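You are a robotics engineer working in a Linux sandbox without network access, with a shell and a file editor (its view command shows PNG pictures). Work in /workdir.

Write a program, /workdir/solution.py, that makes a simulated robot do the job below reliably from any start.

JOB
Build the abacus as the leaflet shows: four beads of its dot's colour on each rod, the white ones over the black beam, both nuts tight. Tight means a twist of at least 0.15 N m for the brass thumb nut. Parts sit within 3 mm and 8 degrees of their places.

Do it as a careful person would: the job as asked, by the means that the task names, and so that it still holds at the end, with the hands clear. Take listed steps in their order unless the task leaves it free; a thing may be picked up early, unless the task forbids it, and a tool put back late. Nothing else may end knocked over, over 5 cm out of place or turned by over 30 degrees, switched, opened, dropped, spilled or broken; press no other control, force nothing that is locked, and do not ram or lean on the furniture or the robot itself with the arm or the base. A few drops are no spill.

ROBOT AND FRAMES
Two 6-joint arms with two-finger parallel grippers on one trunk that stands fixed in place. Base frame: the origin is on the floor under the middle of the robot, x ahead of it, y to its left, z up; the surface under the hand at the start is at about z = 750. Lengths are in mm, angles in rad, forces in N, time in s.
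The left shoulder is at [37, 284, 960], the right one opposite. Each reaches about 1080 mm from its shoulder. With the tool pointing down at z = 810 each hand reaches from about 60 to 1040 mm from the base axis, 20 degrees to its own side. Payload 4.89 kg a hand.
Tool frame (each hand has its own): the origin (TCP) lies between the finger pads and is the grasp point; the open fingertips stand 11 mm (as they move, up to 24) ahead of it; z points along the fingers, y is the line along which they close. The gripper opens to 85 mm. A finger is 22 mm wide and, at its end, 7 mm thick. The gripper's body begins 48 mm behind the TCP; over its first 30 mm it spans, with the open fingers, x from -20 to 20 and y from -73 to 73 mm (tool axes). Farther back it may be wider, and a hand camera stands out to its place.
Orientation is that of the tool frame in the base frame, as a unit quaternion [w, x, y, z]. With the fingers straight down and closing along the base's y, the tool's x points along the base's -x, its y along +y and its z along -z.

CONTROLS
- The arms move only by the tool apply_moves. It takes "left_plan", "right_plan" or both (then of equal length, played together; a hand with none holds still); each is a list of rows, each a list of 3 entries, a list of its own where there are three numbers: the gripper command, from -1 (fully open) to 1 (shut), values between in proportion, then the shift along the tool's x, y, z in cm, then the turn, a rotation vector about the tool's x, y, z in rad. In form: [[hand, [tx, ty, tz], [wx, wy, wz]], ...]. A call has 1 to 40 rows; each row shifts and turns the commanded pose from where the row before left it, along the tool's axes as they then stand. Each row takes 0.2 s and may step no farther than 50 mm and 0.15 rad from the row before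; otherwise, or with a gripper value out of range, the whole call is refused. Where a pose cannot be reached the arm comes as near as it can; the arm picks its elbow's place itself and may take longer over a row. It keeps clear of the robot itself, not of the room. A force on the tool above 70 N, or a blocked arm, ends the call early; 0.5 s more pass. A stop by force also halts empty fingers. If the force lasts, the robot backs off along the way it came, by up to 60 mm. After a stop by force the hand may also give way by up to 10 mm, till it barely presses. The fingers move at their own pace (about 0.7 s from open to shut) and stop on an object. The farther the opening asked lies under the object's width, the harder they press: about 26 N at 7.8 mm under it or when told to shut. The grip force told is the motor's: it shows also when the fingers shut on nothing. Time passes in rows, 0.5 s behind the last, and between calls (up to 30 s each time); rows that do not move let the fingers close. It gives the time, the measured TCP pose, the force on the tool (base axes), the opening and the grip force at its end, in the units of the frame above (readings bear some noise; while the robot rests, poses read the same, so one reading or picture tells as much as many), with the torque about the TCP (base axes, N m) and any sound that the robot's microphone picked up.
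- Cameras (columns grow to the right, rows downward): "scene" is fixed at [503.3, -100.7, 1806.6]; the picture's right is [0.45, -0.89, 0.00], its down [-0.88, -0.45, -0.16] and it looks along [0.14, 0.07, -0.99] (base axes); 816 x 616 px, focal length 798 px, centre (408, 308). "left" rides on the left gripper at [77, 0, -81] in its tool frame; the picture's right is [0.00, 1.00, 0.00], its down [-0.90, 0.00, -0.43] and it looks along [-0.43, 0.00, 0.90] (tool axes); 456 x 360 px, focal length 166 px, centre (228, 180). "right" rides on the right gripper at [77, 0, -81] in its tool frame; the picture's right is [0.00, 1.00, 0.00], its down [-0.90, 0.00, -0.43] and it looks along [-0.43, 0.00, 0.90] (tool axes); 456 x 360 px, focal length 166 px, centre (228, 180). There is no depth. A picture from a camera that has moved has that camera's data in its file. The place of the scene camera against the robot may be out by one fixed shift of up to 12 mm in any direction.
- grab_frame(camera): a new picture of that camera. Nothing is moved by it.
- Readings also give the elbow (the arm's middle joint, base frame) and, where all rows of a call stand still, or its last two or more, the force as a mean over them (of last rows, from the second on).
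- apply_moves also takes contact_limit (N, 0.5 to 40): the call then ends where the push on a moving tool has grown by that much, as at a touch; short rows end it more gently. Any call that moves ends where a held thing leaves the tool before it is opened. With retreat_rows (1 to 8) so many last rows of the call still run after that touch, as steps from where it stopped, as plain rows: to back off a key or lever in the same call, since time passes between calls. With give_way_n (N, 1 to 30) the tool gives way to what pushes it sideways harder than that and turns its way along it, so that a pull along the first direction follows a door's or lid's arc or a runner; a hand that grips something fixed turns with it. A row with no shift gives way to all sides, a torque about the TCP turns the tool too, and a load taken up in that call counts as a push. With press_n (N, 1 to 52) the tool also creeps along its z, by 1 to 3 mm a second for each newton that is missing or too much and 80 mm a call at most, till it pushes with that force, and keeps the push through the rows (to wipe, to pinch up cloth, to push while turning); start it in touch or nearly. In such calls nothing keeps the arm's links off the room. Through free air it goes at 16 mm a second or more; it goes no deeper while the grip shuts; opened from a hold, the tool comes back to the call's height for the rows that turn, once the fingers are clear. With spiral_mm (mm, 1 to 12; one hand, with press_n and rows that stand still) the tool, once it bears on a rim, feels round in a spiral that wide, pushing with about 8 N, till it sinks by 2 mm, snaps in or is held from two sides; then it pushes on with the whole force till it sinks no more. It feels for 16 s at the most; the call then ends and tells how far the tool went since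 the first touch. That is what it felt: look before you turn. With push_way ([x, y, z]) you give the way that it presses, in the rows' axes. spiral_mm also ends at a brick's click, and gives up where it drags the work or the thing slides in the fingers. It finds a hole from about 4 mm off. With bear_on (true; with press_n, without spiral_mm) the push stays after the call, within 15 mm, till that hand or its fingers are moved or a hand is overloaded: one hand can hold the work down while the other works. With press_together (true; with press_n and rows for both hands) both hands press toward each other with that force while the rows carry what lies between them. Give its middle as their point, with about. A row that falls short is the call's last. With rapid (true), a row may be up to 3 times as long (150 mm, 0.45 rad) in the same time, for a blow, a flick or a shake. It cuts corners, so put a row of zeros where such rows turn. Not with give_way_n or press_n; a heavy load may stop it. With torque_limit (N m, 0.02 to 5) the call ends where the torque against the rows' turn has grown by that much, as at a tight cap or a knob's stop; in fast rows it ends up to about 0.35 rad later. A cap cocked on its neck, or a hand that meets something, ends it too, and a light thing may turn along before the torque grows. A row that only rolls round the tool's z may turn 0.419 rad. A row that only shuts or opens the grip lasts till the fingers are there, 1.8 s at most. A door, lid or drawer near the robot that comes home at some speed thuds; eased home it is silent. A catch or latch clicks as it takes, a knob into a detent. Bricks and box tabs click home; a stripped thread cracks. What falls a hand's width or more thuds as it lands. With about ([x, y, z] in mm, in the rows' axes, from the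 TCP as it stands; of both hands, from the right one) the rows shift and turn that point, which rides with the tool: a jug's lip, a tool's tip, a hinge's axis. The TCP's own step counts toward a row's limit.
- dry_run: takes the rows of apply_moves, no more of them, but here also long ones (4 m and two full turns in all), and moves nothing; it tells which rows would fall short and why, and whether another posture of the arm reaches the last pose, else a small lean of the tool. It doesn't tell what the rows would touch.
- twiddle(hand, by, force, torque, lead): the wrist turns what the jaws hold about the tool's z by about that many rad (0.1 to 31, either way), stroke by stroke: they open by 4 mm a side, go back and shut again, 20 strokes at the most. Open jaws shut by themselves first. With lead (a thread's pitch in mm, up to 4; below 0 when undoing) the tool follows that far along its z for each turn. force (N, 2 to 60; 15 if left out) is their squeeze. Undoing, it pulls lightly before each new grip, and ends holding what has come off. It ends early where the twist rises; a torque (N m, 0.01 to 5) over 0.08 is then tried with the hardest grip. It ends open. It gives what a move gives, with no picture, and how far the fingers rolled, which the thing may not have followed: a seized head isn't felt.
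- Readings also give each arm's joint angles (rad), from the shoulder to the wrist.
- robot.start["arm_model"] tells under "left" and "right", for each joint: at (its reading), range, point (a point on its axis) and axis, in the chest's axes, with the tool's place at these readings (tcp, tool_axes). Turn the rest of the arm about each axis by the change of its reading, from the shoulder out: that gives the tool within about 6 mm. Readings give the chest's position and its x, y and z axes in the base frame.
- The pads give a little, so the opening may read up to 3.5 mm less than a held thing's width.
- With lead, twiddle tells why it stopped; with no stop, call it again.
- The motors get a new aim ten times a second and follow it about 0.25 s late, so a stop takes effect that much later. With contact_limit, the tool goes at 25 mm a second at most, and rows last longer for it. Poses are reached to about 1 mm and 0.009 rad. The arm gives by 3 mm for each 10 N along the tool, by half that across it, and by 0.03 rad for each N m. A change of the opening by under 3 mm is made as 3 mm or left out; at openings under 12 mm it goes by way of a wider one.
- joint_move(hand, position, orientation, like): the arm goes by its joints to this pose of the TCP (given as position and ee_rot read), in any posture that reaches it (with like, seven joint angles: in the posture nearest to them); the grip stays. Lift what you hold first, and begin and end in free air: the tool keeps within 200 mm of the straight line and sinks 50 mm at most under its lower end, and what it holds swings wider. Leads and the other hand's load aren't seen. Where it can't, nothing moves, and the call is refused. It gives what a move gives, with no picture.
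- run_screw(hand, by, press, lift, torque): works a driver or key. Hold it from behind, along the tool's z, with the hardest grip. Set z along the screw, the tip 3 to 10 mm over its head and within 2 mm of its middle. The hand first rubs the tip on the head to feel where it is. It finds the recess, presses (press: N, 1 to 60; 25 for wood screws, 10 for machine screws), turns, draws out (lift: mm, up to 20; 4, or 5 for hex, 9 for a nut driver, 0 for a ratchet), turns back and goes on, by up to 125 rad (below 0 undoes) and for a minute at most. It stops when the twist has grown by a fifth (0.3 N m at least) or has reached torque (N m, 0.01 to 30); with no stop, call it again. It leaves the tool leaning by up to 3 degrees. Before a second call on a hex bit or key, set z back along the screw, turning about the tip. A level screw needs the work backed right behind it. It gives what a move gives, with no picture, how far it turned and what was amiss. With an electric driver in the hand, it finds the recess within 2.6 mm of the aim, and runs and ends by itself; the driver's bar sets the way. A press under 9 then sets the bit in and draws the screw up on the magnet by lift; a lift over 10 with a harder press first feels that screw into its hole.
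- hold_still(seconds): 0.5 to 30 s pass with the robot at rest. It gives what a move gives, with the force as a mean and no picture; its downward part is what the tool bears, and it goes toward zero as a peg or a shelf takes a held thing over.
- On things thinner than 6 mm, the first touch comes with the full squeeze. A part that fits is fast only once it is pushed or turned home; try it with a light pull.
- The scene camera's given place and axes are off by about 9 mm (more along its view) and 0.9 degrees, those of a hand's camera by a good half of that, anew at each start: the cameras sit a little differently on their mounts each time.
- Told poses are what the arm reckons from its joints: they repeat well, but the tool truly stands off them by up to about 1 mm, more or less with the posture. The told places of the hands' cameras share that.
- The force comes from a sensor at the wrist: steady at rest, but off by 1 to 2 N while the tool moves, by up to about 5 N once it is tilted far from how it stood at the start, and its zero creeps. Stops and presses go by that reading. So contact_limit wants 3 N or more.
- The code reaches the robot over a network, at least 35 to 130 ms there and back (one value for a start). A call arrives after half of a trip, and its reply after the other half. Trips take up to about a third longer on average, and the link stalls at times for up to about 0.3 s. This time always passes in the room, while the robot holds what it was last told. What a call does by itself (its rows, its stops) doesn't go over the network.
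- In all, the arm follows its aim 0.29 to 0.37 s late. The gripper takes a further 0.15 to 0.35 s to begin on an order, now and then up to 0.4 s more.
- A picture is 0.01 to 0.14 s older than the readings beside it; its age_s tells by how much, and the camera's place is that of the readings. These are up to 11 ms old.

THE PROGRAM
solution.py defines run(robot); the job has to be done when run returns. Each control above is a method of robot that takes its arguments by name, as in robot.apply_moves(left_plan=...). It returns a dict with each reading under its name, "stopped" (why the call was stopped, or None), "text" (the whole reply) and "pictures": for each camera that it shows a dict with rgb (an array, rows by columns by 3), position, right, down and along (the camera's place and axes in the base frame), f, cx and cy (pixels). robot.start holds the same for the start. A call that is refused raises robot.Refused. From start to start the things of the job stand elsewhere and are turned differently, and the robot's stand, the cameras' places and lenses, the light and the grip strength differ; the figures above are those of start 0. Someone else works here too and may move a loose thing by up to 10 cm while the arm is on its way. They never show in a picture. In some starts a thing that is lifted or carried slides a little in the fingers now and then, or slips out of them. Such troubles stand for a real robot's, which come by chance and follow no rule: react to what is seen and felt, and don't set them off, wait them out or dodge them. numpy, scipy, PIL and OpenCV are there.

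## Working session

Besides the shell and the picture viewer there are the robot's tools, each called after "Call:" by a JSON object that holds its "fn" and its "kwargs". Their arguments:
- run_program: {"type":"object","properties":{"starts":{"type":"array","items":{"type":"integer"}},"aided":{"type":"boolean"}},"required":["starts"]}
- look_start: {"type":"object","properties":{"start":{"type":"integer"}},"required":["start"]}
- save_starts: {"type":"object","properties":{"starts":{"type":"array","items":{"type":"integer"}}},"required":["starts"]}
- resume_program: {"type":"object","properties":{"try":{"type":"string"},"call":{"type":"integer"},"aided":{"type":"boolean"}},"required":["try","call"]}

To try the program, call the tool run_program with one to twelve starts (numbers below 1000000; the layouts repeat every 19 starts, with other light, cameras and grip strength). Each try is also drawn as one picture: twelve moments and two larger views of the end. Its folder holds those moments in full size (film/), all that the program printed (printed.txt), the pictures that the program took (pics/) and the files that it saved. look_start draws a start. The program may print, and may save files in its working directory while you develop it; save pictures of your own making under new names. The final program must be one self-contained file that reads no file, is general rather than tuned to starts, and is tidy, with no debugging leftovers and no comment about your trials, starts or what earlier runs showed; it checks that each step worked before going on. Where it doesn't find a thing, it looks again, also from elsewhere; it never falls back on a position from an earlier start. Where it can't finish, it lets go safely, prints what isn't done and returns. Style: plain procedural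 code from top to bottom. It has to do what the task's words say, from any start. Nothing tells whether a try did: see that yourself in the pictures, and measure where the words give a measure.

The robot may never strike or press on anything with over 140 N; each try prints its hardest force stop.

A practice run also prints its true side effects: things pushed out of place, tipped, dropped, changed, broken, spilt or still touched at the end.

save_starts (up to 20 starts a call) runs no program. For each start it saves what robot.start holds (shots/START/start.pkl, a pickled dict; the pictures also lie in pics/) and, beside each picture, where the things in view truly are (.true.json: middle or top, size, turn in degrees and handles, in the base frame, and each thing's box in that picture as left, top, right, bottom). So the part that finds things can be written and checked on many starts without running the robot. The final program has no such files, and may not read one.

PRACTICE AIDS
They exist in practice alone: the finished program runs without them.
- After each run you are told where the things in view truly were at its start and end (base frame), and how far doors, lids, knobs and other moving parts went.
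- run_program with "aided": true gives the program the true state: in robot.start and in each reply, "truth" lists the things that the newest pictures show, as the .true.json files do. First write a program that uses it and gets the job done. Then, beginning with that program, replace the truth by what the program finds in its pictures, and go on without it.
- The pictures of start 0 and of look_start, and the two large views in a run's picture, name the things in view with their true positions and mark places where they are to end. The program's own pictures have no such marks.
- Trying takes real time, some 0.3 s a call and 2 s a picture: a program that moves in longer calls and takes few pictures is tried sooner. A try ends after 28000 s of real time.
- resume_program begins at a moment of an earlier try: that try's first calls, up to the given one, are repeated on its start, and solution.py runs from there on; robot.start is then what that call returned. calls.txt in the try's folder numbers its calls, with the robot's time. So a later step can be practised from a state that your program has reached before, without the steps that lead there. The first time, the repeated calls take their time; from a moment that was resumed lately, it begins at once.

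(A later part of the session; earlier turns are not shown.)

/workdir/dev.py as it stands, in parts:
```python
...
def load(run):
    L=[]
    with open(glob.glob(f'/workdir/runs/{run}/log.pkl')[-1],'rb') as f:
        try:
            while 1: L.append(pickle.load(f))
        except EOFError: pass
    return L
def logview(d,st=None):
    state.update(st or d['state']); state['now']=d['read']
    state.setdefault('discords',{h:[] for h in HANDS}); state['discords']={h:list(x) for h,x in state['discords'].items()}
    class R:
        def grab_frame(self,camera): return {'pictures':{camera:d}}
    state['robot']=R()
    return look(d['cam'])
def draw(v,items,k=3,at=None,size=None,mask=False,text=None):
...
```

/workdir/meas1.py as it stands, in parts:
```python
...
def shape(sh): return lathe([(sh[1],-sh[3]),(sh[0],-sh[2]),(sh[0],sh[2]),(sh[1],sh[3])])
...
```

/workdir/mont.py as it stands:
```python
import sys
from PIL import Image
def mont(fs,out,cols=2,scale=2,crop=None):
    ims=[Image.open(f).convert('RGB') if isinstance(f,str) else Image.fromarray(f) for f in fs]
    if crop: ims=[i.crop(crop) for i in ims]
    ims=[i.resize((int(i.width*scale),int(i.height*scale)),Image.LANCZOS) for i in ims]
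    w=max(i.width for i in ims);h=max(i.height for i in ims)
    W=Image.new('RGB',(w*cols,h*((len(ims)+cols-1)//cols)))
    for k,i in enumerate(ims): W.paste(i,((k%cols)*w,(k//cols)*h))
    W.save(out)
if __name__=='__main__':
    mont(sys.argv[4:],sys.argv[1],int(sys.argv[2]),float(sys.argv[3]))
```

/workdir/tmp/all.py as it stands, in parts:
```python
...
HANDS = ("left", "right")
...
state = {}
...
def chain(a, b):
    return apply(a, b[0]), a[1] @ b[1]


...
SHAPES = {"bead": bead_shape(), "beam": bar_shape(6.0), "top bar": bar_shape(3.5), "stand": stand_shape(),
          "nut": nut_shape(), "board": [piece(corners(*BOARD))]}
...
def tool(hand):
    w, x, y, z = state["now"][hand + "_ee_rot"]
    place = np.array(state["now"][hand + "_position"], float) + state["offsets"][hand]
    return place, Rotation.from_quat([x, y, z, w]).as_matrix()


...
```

View /workdir/tmp/b.png

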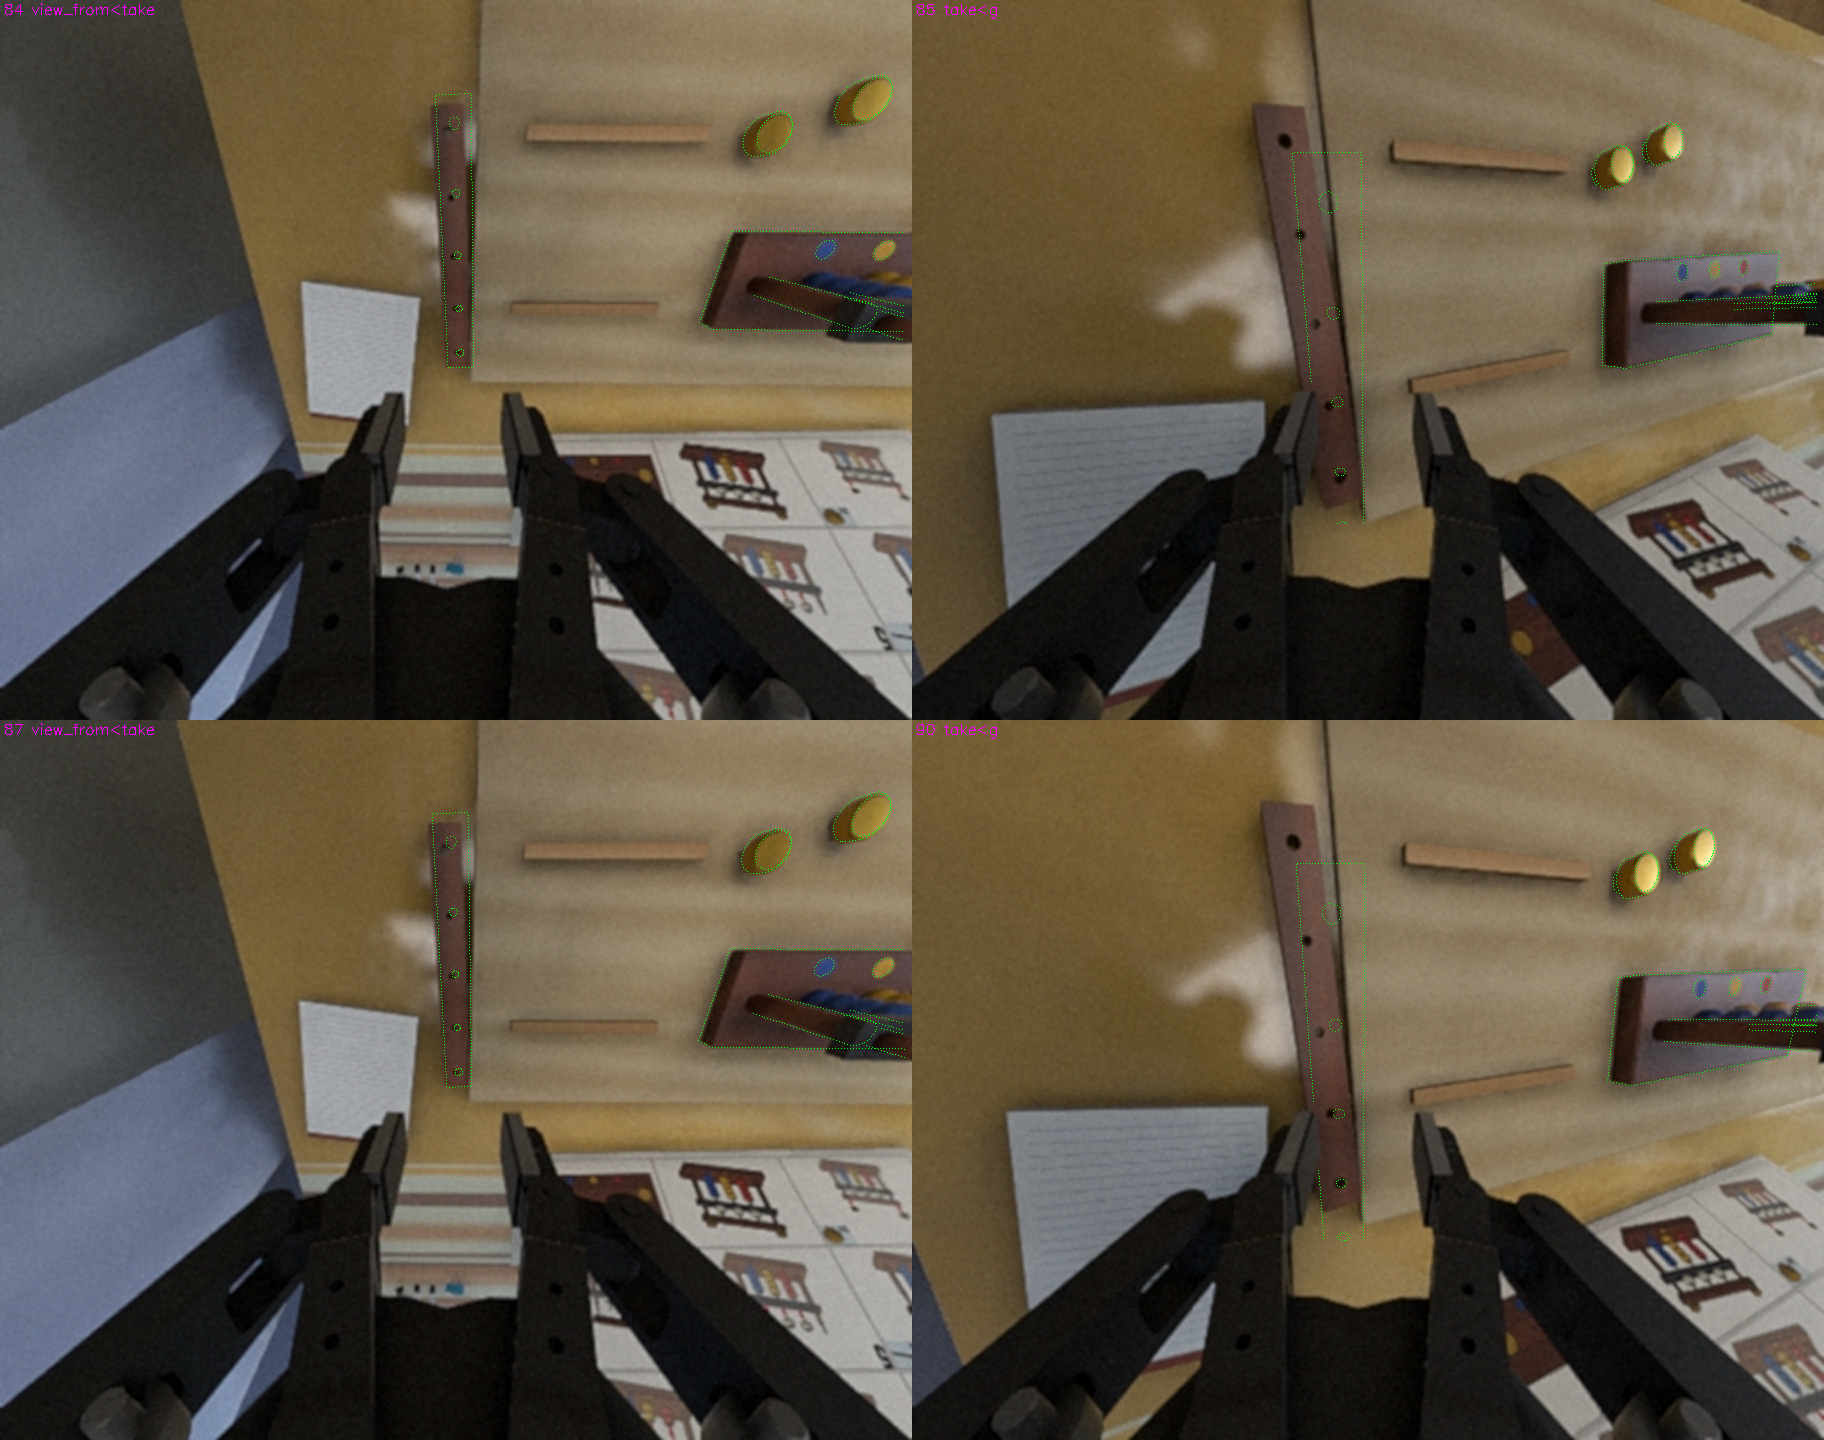

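```bash
cd /workdir && cat > z.py <<'E'
# usage: z.py run x y z i j ... : zoomed crops round a place, raw over outlined
from dev import *
L=load(sys.argv[1]); at=np.array(list(map(float,sys.argv[2:5]))); ims=[];ims2=[]
for i in map(int,sys.argv[5:]):
    d=L[i]; v=logview(d); nxt=L[min(i+1,len(L)-1)]['state']
    items=[(t['pose'],SHAPES[t['kind']]) for t in nxt['things']]
    p=at
    for h in HANDS:
        if state['held'][h] and d['cam']==h: items=[(chain(tool(h),nxt['held'][h]['grip'] if nxt['held'][h] else state['held'][h]['grip']),SHAPES[state['held'][h]['kind']])]; p=items[0][0][0]
    ims.append(draw(v,[],5,p,(28,28),text=str(i))); ims2.append(draw(v,items,5,p,(28,28)))
cv2.imwrite('tmp/a.png',np.vstack([np.hstack(ims),np.hstack(ims2)])[...,::-1])
E
python3 z.py 013_start15 574 -11 762 132 133 134 135 136; cp tmp/a.png tmp/b.png; python3 z.py 013_start15 620 -8 766 137 138 139 140 143; cp tmp/a.png tmp/c.png; python3 z.py 013_start4 670 333 762 81 82 95; python3 - <<'E'
import cv2,numpy as np
a,b,c=[cv2.imread(f'/workdir/tmp/{n}.png') for n in 'bca']
c=np.hstack([c,np.zeros((c.shape[0],a.shape[1]-c.shape[1],3),np.uint8)])
cv2.imwrite('/workdir/tmp/a.png',np.vstack([a,b,c]))
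E
```

```text
(no output)
```

View /workdir/tmp/a.png

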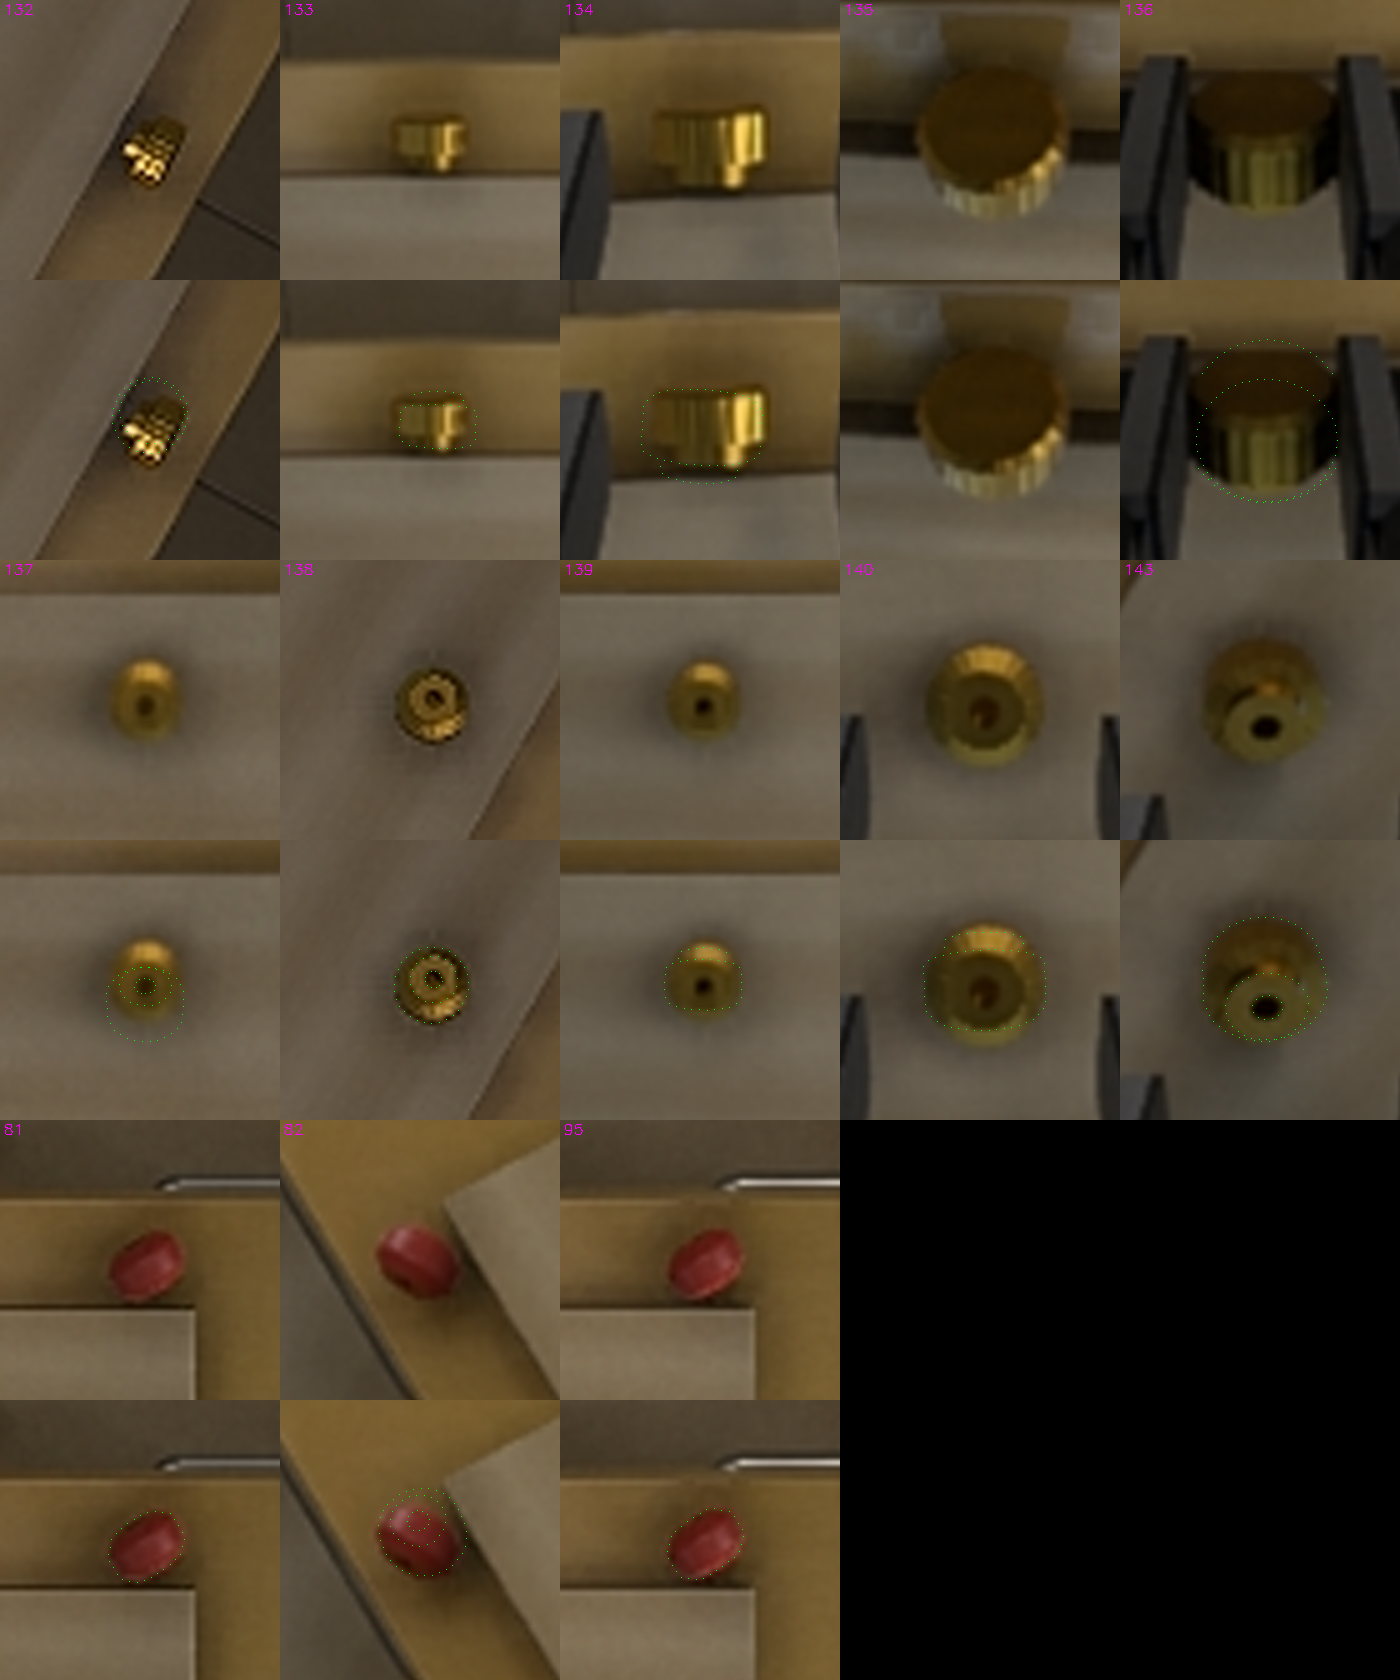

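```bash
cd /workdir && ls && wc -l src/* && cat build.sh && cat src/10_head.py src/20_pictures.py src/30_outline.py
```

```text
__pycache__
body.py
build.sh
dev.py
devwrap.py
ed.py
ev1.py
ev2.py
exp1.py
lib0.py
meas1.py
meas2.py
meas3.py
meas4.py
mont.py
pics
runs
shots
solution.py
src
src_v1
src_v2
start0
t1.py
t10.py
t11.py
t12.py
t13.py
t14.py
t15.py
t16.py
t17.py
t18.py
t19.py
t2.py
t20.py
t21.py
t3.py
t4.py
t5.py
t6.py
t7.py
t8.py
t9.py
tmp
tr.sh
v.py
vis0.py
z.py
  130 src/10_head.py
  163 src/20_pictures.py
  145 src/30_outline.py
  263 src/40_motion.py
  214 src/50_survey.py
  155 src/55_measure.py
  207 src/60_handle.py
  394 src/70_build.py
 1671 total
#!/bin/sh
cd /workdir; cat src/[0-9]*.py "$@" > solution.py; python3 -m py_compile solution.py && wc -l solution.py
"""Builds the abacus: coloured beads, black beam, white beads, top bar, two thumb nuts.

Things are found in the scene picture, measured by fitting their outlines to the hand
cameras' pictures, and checked again after each step. Lengths are in mm, angles in rad.
A pose is a pair (position, rotation matrix) in the robot's base frame.
"""
import functools
import itertools

import cv2
import numpy as np
from scipy.ndimage import maximum_filter
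from scipy.optimize import least_squares
from scipy.spatial.transform import Rotation

HANDS = ("left", "right")
UP = np.array([0.0, 0.0, 1.0])
DOWN = np.diag([-1.0, 1.0, -1.0])
TABLE_Z, BOARD_Z, PLATE_Z = 750.0, 759.0, 777.0

# The work board in its own frame, with its two rests for the bars.
BOARD = ((-165, -320, -9), (165, 320, 0))
RESTS = (((-50, -285, 0), (-40, -155, 7)), ((80, -285, 0), (90, -155, 7)))

# The stand's own frame lies on its plate at the foot of the middle rod; y runs along
# the rods, and the dots lie on the side of -x.
PLATE = (39.3, 108.9, 18.0)
RODS, POSTS = (-45.0, 0.0, 45.0), (-88.0, 88.0)
ROD_TOP, SHOULDER, POST_TOP, STUD_TOP = 134.0, 80.0, 124.0, 145.0
UPRIGHTS = np.array([(0, y, top - down) for ys, top in ((RODS, ROD_TOP), (POSTS, STUD_TOP))
                     for y in ys for down in range(0, 130, 8)])
DOT_X, DOT_R = -27.8, 7.0
BAR = (12.0, 104.0, 6.0)
BEAD_PROFILE = ((8.5, -8.0), (12.8, -3.9), (12.8, 3.9), (8.5, 8.0))
NUT_HEAD = ((12.6, -5.0), (12.6, 3.8), (11.1, 5.5))
NUT_COLLAR = ((8.2, -10.0), (8.2, -5.0))
COLOURS = ("red", "yellow", "blue")
EXTENTS = {"bead": ((-13, -13, -8), (13, 13, 8)), "nut": ((-13, -13, -10), (13, 13, 5.5)),
           "beam": ((-12, -104, -6), BAR), "top bar": ((-12, -104, -6), BAR)}
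BARS = ("beam", "top bar")
LOOK_ALIKE = {("bead", "yellow"), ("nut", None)}

# Heights of a held part's middle over the plate: clear of the tips, and where it is let go.
HOVER = {"bead": ROD_TOP + 12, "beam": STUD_TOP + 10, "top bar": STUD_TOP + 10, "nut": STUD_TOP + 14}
RELEASE = {"bead": ROD_TOP - 18, "beam": SHOULDER + 7, "top bar": POST_TOP + 7, "nut": STUD_TOP + 5}
# How far below its hover a part is surely on.
ENGAGED = {"bead": 14.0, "beam": 19.0, "top bar": 19.0, "nut": 6.0}
NUT_TORQUE = 0.25
OPEN, POST_OPEN, RISE = 38, 28, 40.0
CARRY_Z = BOARD_Z + 52

# The arm: its wrist behind the TCP, its links, and the camera's place in the tool frame.
WRIST, LINK_RADIUS = 242.0, 58.0
CAMERA = np.array([76.9, 0.0, -81.5])
TURN_STEP = np.radians(0.5)

state = {}


class GiveUp(Exception):
    """A step cannot be finished."""


# ---------------------------------------------------------------- geometry

def turn(vector):
    return cv2.Rodrigues(np.asarray(vector, float))[0]


def turn_vector(R):
    return Rotation.from_matrix(R).as_rotvec()


def spin(angle):
    return turn(UP * angle)


def unit(v):
    return v / max(np.linalg.norm(v), 1e-9)


def wrap(angle):
    return (angle + np.pi) % (2 * np.pi) - np.pi


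def heading(v):
    return np.arctan2(v[1], v[0])


def angle_between(a, b):
    return np.arccos(np.clip(unit(a) @ unit(b), -1, 1))


def swing(a, b):
    """The shortest turn that takes direction a to direction b."""
    axis = np.cross(a, b)
    if np.linalg.norm(axis) < 1e-9:
        axis = np.cross(a, [0.6, 0.8, 0.01])
    return turn(unit(axis) * angle_between(a, b))


def apply(pose, points):
    return np.asarray(points, float) @ pose[1].T + pose[0]


def chain(a, b):
    return apply(a, b[0]), a[1] @ b[1]


def invert(pose):
    return -pose[0] @ pose[1], pose[1].T


def shifted(pose, by):
    return pose[0] + by, pose[1]


def circle(r, z, x=0.0, y=0.0):
    a = np.arange(40) * np.pi / 20
    return np.stack([x + r * np.cos(a), y + r * np.sin(a), np.full(40, float(z))], 1)


def lathe(profile, x=0.0, y=0.0):
    return np.vstack([circle(r, z, x, y) for r, z in profile])


def corners(low, high):
    return np.array(list(itertools.product(*zip(low, high))), float)


# ---------------------------------------------------------------- pictures

def make_view(picture, offset, mount):
    """A picture with its camera; offset corrects the arm's reading, mount the camera's seat."""
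    axes = np.array([picture["right"], picture["down"], picture["along"]], float).T
    left, _, right = np.linalg.svd(axes)
    rgb = np.asarray(picture["rgb"], np.float32)
    view = {"told": (picture["position"] + offset, left @ right), "f": picture["f"],
            "centre": np.array([picture["cx"], picture["cy"]]) - 0.5,
            "rgb": rgb, "light": 255 * (rgb / 255) ** 2.2}
    return remount(view, mount)


def remount(view, mount):
    return dict(view, pose=chain(view["told"], (mount[:3], turn(mount[3:6]))))


def project(view, points):
    local = (np.asarray(points, float) - view["pose"][0]) @ view["pose"][1]
    return local[..., :2] / np.maximum(local[..., 2:], 1.0) * view["f"] + view["centre"]


def in_frame(view, pixels, margin=3):
    height, width = view["rgb"].shape[:2]
    return np.all((pixels > margin) & (pixels < (width - 1 - margin, height - 1 - margin)), -1)


def sample(image, pixels, kind=cv2.INTER_LINEAR):
    pixels = np.clip(pixels, -10, 2000).astype(np.float32)
    return cv2.remap(image, pixels[..., 0], pixels[..., 1], kind, borderMode=cv2.BORDER_REPLICATE)


def screened(eye, points, boxes):
    """Which points are hidden from the eye by any of the boxes (pose, low, high)."""
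    hidden = np.zeros(points.shape[:-1], bool)
    for pose, low, high in boxes:
        start = (eye - pose[0]) @ pose[1]
        way = (points - eye) @ pose[1]
        way = np.where(np.abs(way) < 1e-6, 1e-6, way)
        a, b = (np.array(low) - start) / way, (np.array(high) - start) / way
        enter, leave = np.minimum(a, b).max(-1), np.maximum(a, b).min(-1)
        hidden |= (enter < leave) & (enter < 1) & (leave > 0)
    return hidden


def seen(view, points):
    return in_frame(view, project(view, points)) & ~screened(view["pose"][0], points, view["screens"])


def tones(rgb):
    """Redness, yellowness and brightness as logarithms, which shade only shifts."""
    log = np.log(np.maximum(rgb, 0) + 10.0)
    return np.stack([log[..., 0] - log[..., 1], log[..., 1] - log[..., 2], log.mean(-1)], -1)


def tones_at(view, points):
    return tones(sample(view["rgb"], project(view, points)[None])[0])


def plan_view(view, low, high, z, step):
    """The picture laid onto the level z: its grid of places, tones and what is in sight."""
    x, y = np.meshgrid(np.arange(low[0], high[0], step), np.arange(low[1], high[1], step), indexing="ij")
    grid = np.stack([x, y, np.full(x.shape, float(z))], -1)
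    return grid, tones(sample(view["rgb"], project(view, grid))), seen(view, grid)


def patch_mean(image, step, inside):
    """The mean round each pixel over the patch where inside(x, y) holds."""
    reach = int(125 / step)
    x, y = np.mgrid[-reach:reach + 1, -reach:reach + 1] * step
    kernel = inside(x, y).astype(np.float32)
    cut = reach - int(np.abs(np.argwhere(kernel) - reach).max())
    kernel = kernel[cut:len(kernel) - cut, cut:len(kernel) - cut]
    return cv2.filter2D(image.astype(np.float32), -1, kernel / kernel.sum(), borderType=cv2.BORDER_REPLICATE)


def ring(inner, outer, sector=None):
    def inside(x, y):
        r = np.hypot(x, y)
        wedge = sector is None or np.abs(wrap(np.arctan2(y, x) - sector)) <= np.pi / 8
        return (r >= inner) & (r <= outer) & wedge
    return inside


def peaks(score, size, least, count):
    found = np.argwhere((score == maximum_filter(score, size)) & (score > least))
    return sorted(map(tuple, found), key=lambda at: -score[at])[:count]


# ---------------------------------------------------------------- finding things roughly

def spot_stand(view, low, high):
    """Rows of three dots on reddish wood, best first: (the stand's pose, its rods' colours)."""
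    grid, tone, sight = plan_view(view, low, high, PLATE_Z, 1.0)
    rim = patch_mean(tone, 1.0, ring(8.5, 10.5))
    d = patch_mean(tone, 1.0, ring(0, 5)) - rim
    scores = {"red": np.minimum(d[..., 0], d[..., 2] + 0.2), "yellow": np.minimum(d[..., 1], d[..., 2]),
              "blue": -(d[..., 0] + d[..., 1]) / 2}
    spots = [[(name, grid[at], min(scores[name][at], 0.5))
              for at in peaks(scores[name] * sight * (rim[..., 0] > 0.05), 9, 0.06, 25)] for name in COLOURS]
    wood = [[x, y, 0] for x in (-12, 0, 25) for y in (-68, -22, 22, 68)]
    found = []
    for a, b in itertools.product(spots[0], spots[1]):
        if np.linalg.norm(a[1] - b[1]) > np.ptp(RODS) + 8:
            continue
        for c in spots[2]:
            for row in ((a, b, c), (b, a, c), (a, c, b)):
                names, places, values = zip(*row)
                way = places[2] - places[0]
                if abs(np.linalg.norm(way) - np.ptp(RODS)) > 7 or np.linalg.norm(places[0] + way / 2 - places[1]) > 3:
                    continue
                for sign in (1, -1):
                    R = spin(heading(sign * way) - np.pi / 2)
                    pose = (np.mean(places, 0) - R[:, 0] * DOT_X, R)
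                    redness = np.median(tones_at(view, apply(pose, wood))[:, 0])
                    found.append((sum(values) * np.clip(redness, 0.02, 0.4), pose, names[::sign]))
    return [(pose, names) for _, pose, names in sorted(found, key=lambda spot: -spot[0])[:6]]


def spot_round(view, low, high):
    """Spots of a bead's size that differ from what is round them, best first: (score, place)."""
    step, found = 1.5, []
    grid, tone, sight = plan_view(view, low, high, BOARD_Z + 8, step)
    a, b, bright = tone[..., 0], tone[..., 1], tone[..., 2]
    sectors = np.arange(8) * np.pi / 4
    for hue in (a - 0.5 * np.maximum(b - 0.5, 0), -(a + b) / 1.5, b, 0.7 * (bright - (a + 2 * b) / 3)):
        inner = np.sort([patch_mean(hue, step, ring(3, 10, s)) for s in sectors], 0)
        outer = np.sort([patch_mean(hue, step, ring(17, 22, s)) for s in sectors], 0)
        score = (inner[1:5].mean(0) - outer[4:7].mean(0)) * sight
        for i, j in peaks(score, 15, 0.14, 30):
            near = np.s_[max(i - 5, 0):i + 6, max(j - 5, 0):j + 6]
            found.append((score[i, j], grid[near][score[near] > 0.8 * score[i, j]].mean(0)))
    best = []
    for score, place in sorted(found, key=lambda spot: -spot[0]):
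        if all(np.linalg.norm(place - kept) > 17 for _, kept in best):
            best.append((score, place))
    return best


def spot_bars(view, low, high, kind):
    """Strips of a bar's size and colour, best first: (score, pose)."""
    step, found = 3.0, []
    tone = tones(view["rgb"])
    hue = tone[..., 0] - 0.3 * tone[..., 2] if kind == "top bar" else -0.5 * tone[..., 2] - tone[..., 0]
    middle = np.append((np.array(low) + high) / 2, BOARD_Z + 10)
    reach = np.linalg.norm(np.array(high) - low) / 2 + BAR[1] + 30
    square = np.stack(np.meshgrid(*[np.arange(-reach, reach, step)] * 2, [0.0], indexing="ij"), -1)[:, :, 0]
    for yaw in np.radians(np.arange(-90, 90, 4)):
        grid = apply((middle, spin(yaw)), square)
        patches = cv2.blur(sample(hue, project(view, grid)), (7, 5))
        ridge = patches - np.maximum(np.roll(patches, 7, 0), np.roll(patches, -7, 0))
        parts = np.sort([np.roll(ridge, k, 1) for k in range(-31, 32, 7)], 0)
        beyond = np.maximum(np.roll(ridge, 39, 1), 0) + np.maximum(np.roll(ridge, -39, 1), 0)
        score = (parts.mean(0) + parts[2]) / 2 - 0.1 * beyond
        score *= np.all((grid[..., :2] > low) & (grid[..., :2] < high), -1)
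        found += [(score[at], (grid[at], spin(yaw))) for at in peaks(score, 11, 0.06, 3)]
    best = []
    for score, pose in sorted(found, key=lambda spot: -spot[0]):
        if seen(view, pose[0][None])[0] and all(np.linalg.norm(pose[0] - kept[0]) > 35 for _, kept in best):
            best.append((score, pose))
    return best[:3]


# ---------------------------------------------------------------- measuring by outlines

def piece(points, face=0, above=-999.0, behind=False, dark=False, weight=1.0):
    """A convex piece of a shape. With face it is a flat mark seen from that side of z only;
    with behind it counts only where it stands out from the shape's first piece."""
    return {"points": points, "face": face, "above": above, "behind": behind, "dark": dark, "weight": weight}


def bead_shape():
    pieces = [piece(lathe(BEAD_PROFILE))]
    for face in (1, -1):
        pieces.append(piece(circle(3.4, 8 * face), face, dark=True, weight=2.0))
        pieces.append(piece(circle(8.5, 8 * face), face, weight=0.5))
    return pieces


def nut_shape():
    return [piece(lathe(NUT_HEAD)), piece(circle(*NUT_HEAD[-1]), 1), piece(lathe(NUT_COLLAR), behind=True),
            piece(circle(*NUT_COLLAR[0]), -1, weight=0.5), piece(circle(3.0, NUT_COLLAR[0][1]), -1, dark=True)]


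def bar_shape(post_hole):
    pieces = [piece(corners(-np.array(BAR), BAR))]
    holes = [(y, 2.75) for y in RODS] + [(y, post_hole) for y in POSTS]
    for face, (y, r) in itertools.product((1, -1), holes):
        pieces.append(piece(circle(r, BAR[2] * face, 0, y), face, weight=2.0))
    return pieces


def stand_shape():
    pieces = [piece(corners((-PLATE[0], -PLATE[1], -PLATE[2]), (PLATE[0], PLATE[1], -0.5)))]
    for y in RODS:
        pieces.append(piece(circle(DOT_R, 0, DOT_X, y), 1, weight=2.0))
        pieces.append(piece(lathe(((2, 0), (2, ROD_TOP - 2), (1, ROD_TOP)), 0, y), above=30, weight=0.5))
    for y in POSTS:
        for r, low, high in ((8, 0, SHOULDER), (5.5, SHOULDER, POST_TOP), (3, POST_TOP, STUD_TOP)):
            pieces.append(piece(lathe(((r, low), (r, high)), 0, y), above=low + 6))
    return pieces


SHAPES = {"bead": bead_shape(), "beam": bar_shape(6.0), "top bar": bar_shape(3.5), "stand": stand_shape(),
          "nut": nut_shape(), "board": [piece(corners(*BOARD))]}


def outline(view, pose, shape):
    """Points of the shape's outline that are in sight, with normals, weights and darkness."""
    eye, border = apply(invert(pose), view["pose"][0]), None
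    found = [(np.zeros((0, 3)), np.zeros((0, 2)), np.zeros(0), np.zeros(0, bool))]
    for part in shape:
        points = part["points"]
        depth = (apply(pose, points) - view["pose"][0]) @ view["pose"][1][:, 2]
        if depth.min() < 15 or (part["face"] and part["face"] * unit(eye - points.mean(0))[2] < 0.25):
            continue
        pixels = project(view, apply(pose, points))
        a = cv2.convexHull(pixels.astype(np.float32), returnPoints=False)[:, 0]
        b = np.roll(a, -1)
        sides = pixels[b] - pixels[a]
        lengths = np.linalg.norm(sides, axis=1) + 1e-9
        ends = np.cumsum(lengths)
        count = int(np.clip(ends[-1] / 1.5, 12, 400))
        along = (np.arange(count) + 0.5) * ends[-1] / count
        k = np.searchsorted(ends, along)
        t = 1 - (ends[k] - along) / lengths[k]
        t = t / depth[b[k]] / ((1 - t) / depth[a[k]] + t / depth[b[k]])
        local = points[a[k]] + (points[b[k]] - points[a[k]]) * t[:, None]
        normals = np.stack([sides[k, 1], -sides[k, 0]], 1) / lengths[k, None]
        keep = (local[:, 2] > part["above"]) & seen(view, apply(pose, local))
        if part is shape[0]:
            border = (pixels[a[k]], normals)
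        elif part["behind"] and border:
            keep &= np.sum((project(view, apply(pose, local))[:, None] - border[0]) * border[1], 2).max(1) > 0.7
        found.append((local[keep], normals[keep], np.full(keep.sum(), part["weight"]),
                      np.full(keep.sum(), part["dark"])))
    return [np.concatenate(column) for column in zip(*found)]


def edges(view, pixels, normals, dark, reach):
    """How far along each normal the nearest clear edge lies, and how clear it is (0 to 1)."""
    taps = np.arange(-reach - 1.25, reach + 1.3, 0.25)
    lines = pixels[:, None] + normals[:, None] * taps[None, :, None]
    offsets, rows = taps[3:-3], np.arange(len(pixels))

    def slope(image):
        values = sample(image, lines, cv2.INTER_CUBIC)
        change = values[:, 6:] - values[:, :-6]
        return np.linalg.norm(change, axis=2) * (~dark[:, None] | (change.sum(2) > 0))

    strength, fine = slope(view["rgb"]), slope(view["light"])
    k = np.argmax(strength * np.exp(-0.5 * (offsets / reach) ** 2), 1)
    clear = np.clip((strength[rows, k] - 6) / 25, 0, 1)
    for _ in range(3):
        k = np.clip(k, 1, len(offsets) - 2)
        k = k - 1 + np.argmax([fine[rows, k - 1], fine[rows, k], fine[rows, k + 1]], 0)
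    clear *= (k > 0) & (k < len(offsets) - 1)
    k = np.clip(k, 1, len(offsets) - 2)
    a, b, c = fine[rows, k - 1], fine[rows, k], fine[rows, k + 1]
    return offsets[k] + 0.25 * np.clip(0.5 * (a - c) / np.minimum(a - 2 * b + c, -1e-6), -1, 1), clear


def fit(arrange, spread, shape, reaches=(3, 2, 1.5, 1)):
    """Fits a shape to pictures. arrange(x) gives pairs of a view and the shape's pose in it;
    x is zero within about spread. Gives x and the share of the outline that met an edge."""
    spread = np.asarray(spread, float)
    x = np.zeros(len(spread))
    for reach in reaches:
        matches, weights, clears = [], [], []
        for index, (view, pose) in enumerate(arrange(x)):
            local, normals, weight, dark = outline(view, pose, shape)
            if len(local):
                pixels = project(view, apply(pose, local))
                offsets, clear = edges(view, pixels, normals, dark, reach)
                matches.append((index, local, normals, pixels + normals * offsets[:, None]))
                weights.append(weight)
                clears.append(clear)
        if sum(map(len, weights)) < 20:
            return x, 0.0
        weight, clear = np.concatenate(weights), np.concatenate(clears)

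        def misses(values):
            pairs = arrange(values)
            return np.concatenate([np.sum((project(pairs[i][0], apply(pairs[i][1], local)) - goal) * normals, 1)
                                   for i, local, normals, goal in matches])

        miss = misses(x)
        slopes = np.stack([(misses(x + 1e-3 * step) - miss) * 1e3 for step in np.diag(spread)], 1)
        step = np.zeros(len(x))
        for scale in np.geomspace(reach, 0.3 * reach, 6):
            trust = weight * clear / (1 + ((miss + slopes @ step) / scale) ** 2)
            step = -np.linalg.solve(slopes.T @ (slopes * trust[:, None]) + np.eye(len(x)),
                                    slopes.T @ (trust * miss) + x / spread)
        x = x + step * spread
    share = np.average(clear * np.exp(-0.5 * ((miss + slopes @ step) / 0.5) ** 2), weights=weight)
    return x, share


def nudged(pose, x):
    return pose[0] + x[:3], turn(x[3:6]) @ pose[1]


def fit_pose(views, pose, shape, spread, reaches=(3, 2, 1.5, 1)):
    """The pose that fits best near the given one; spread is for its shifts and turns."""
    x, share = fit(lambda x: [(view, nudged(pose, x)) for view in views], spread, shape, reaches)
    return nudged(pose, x), share
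```

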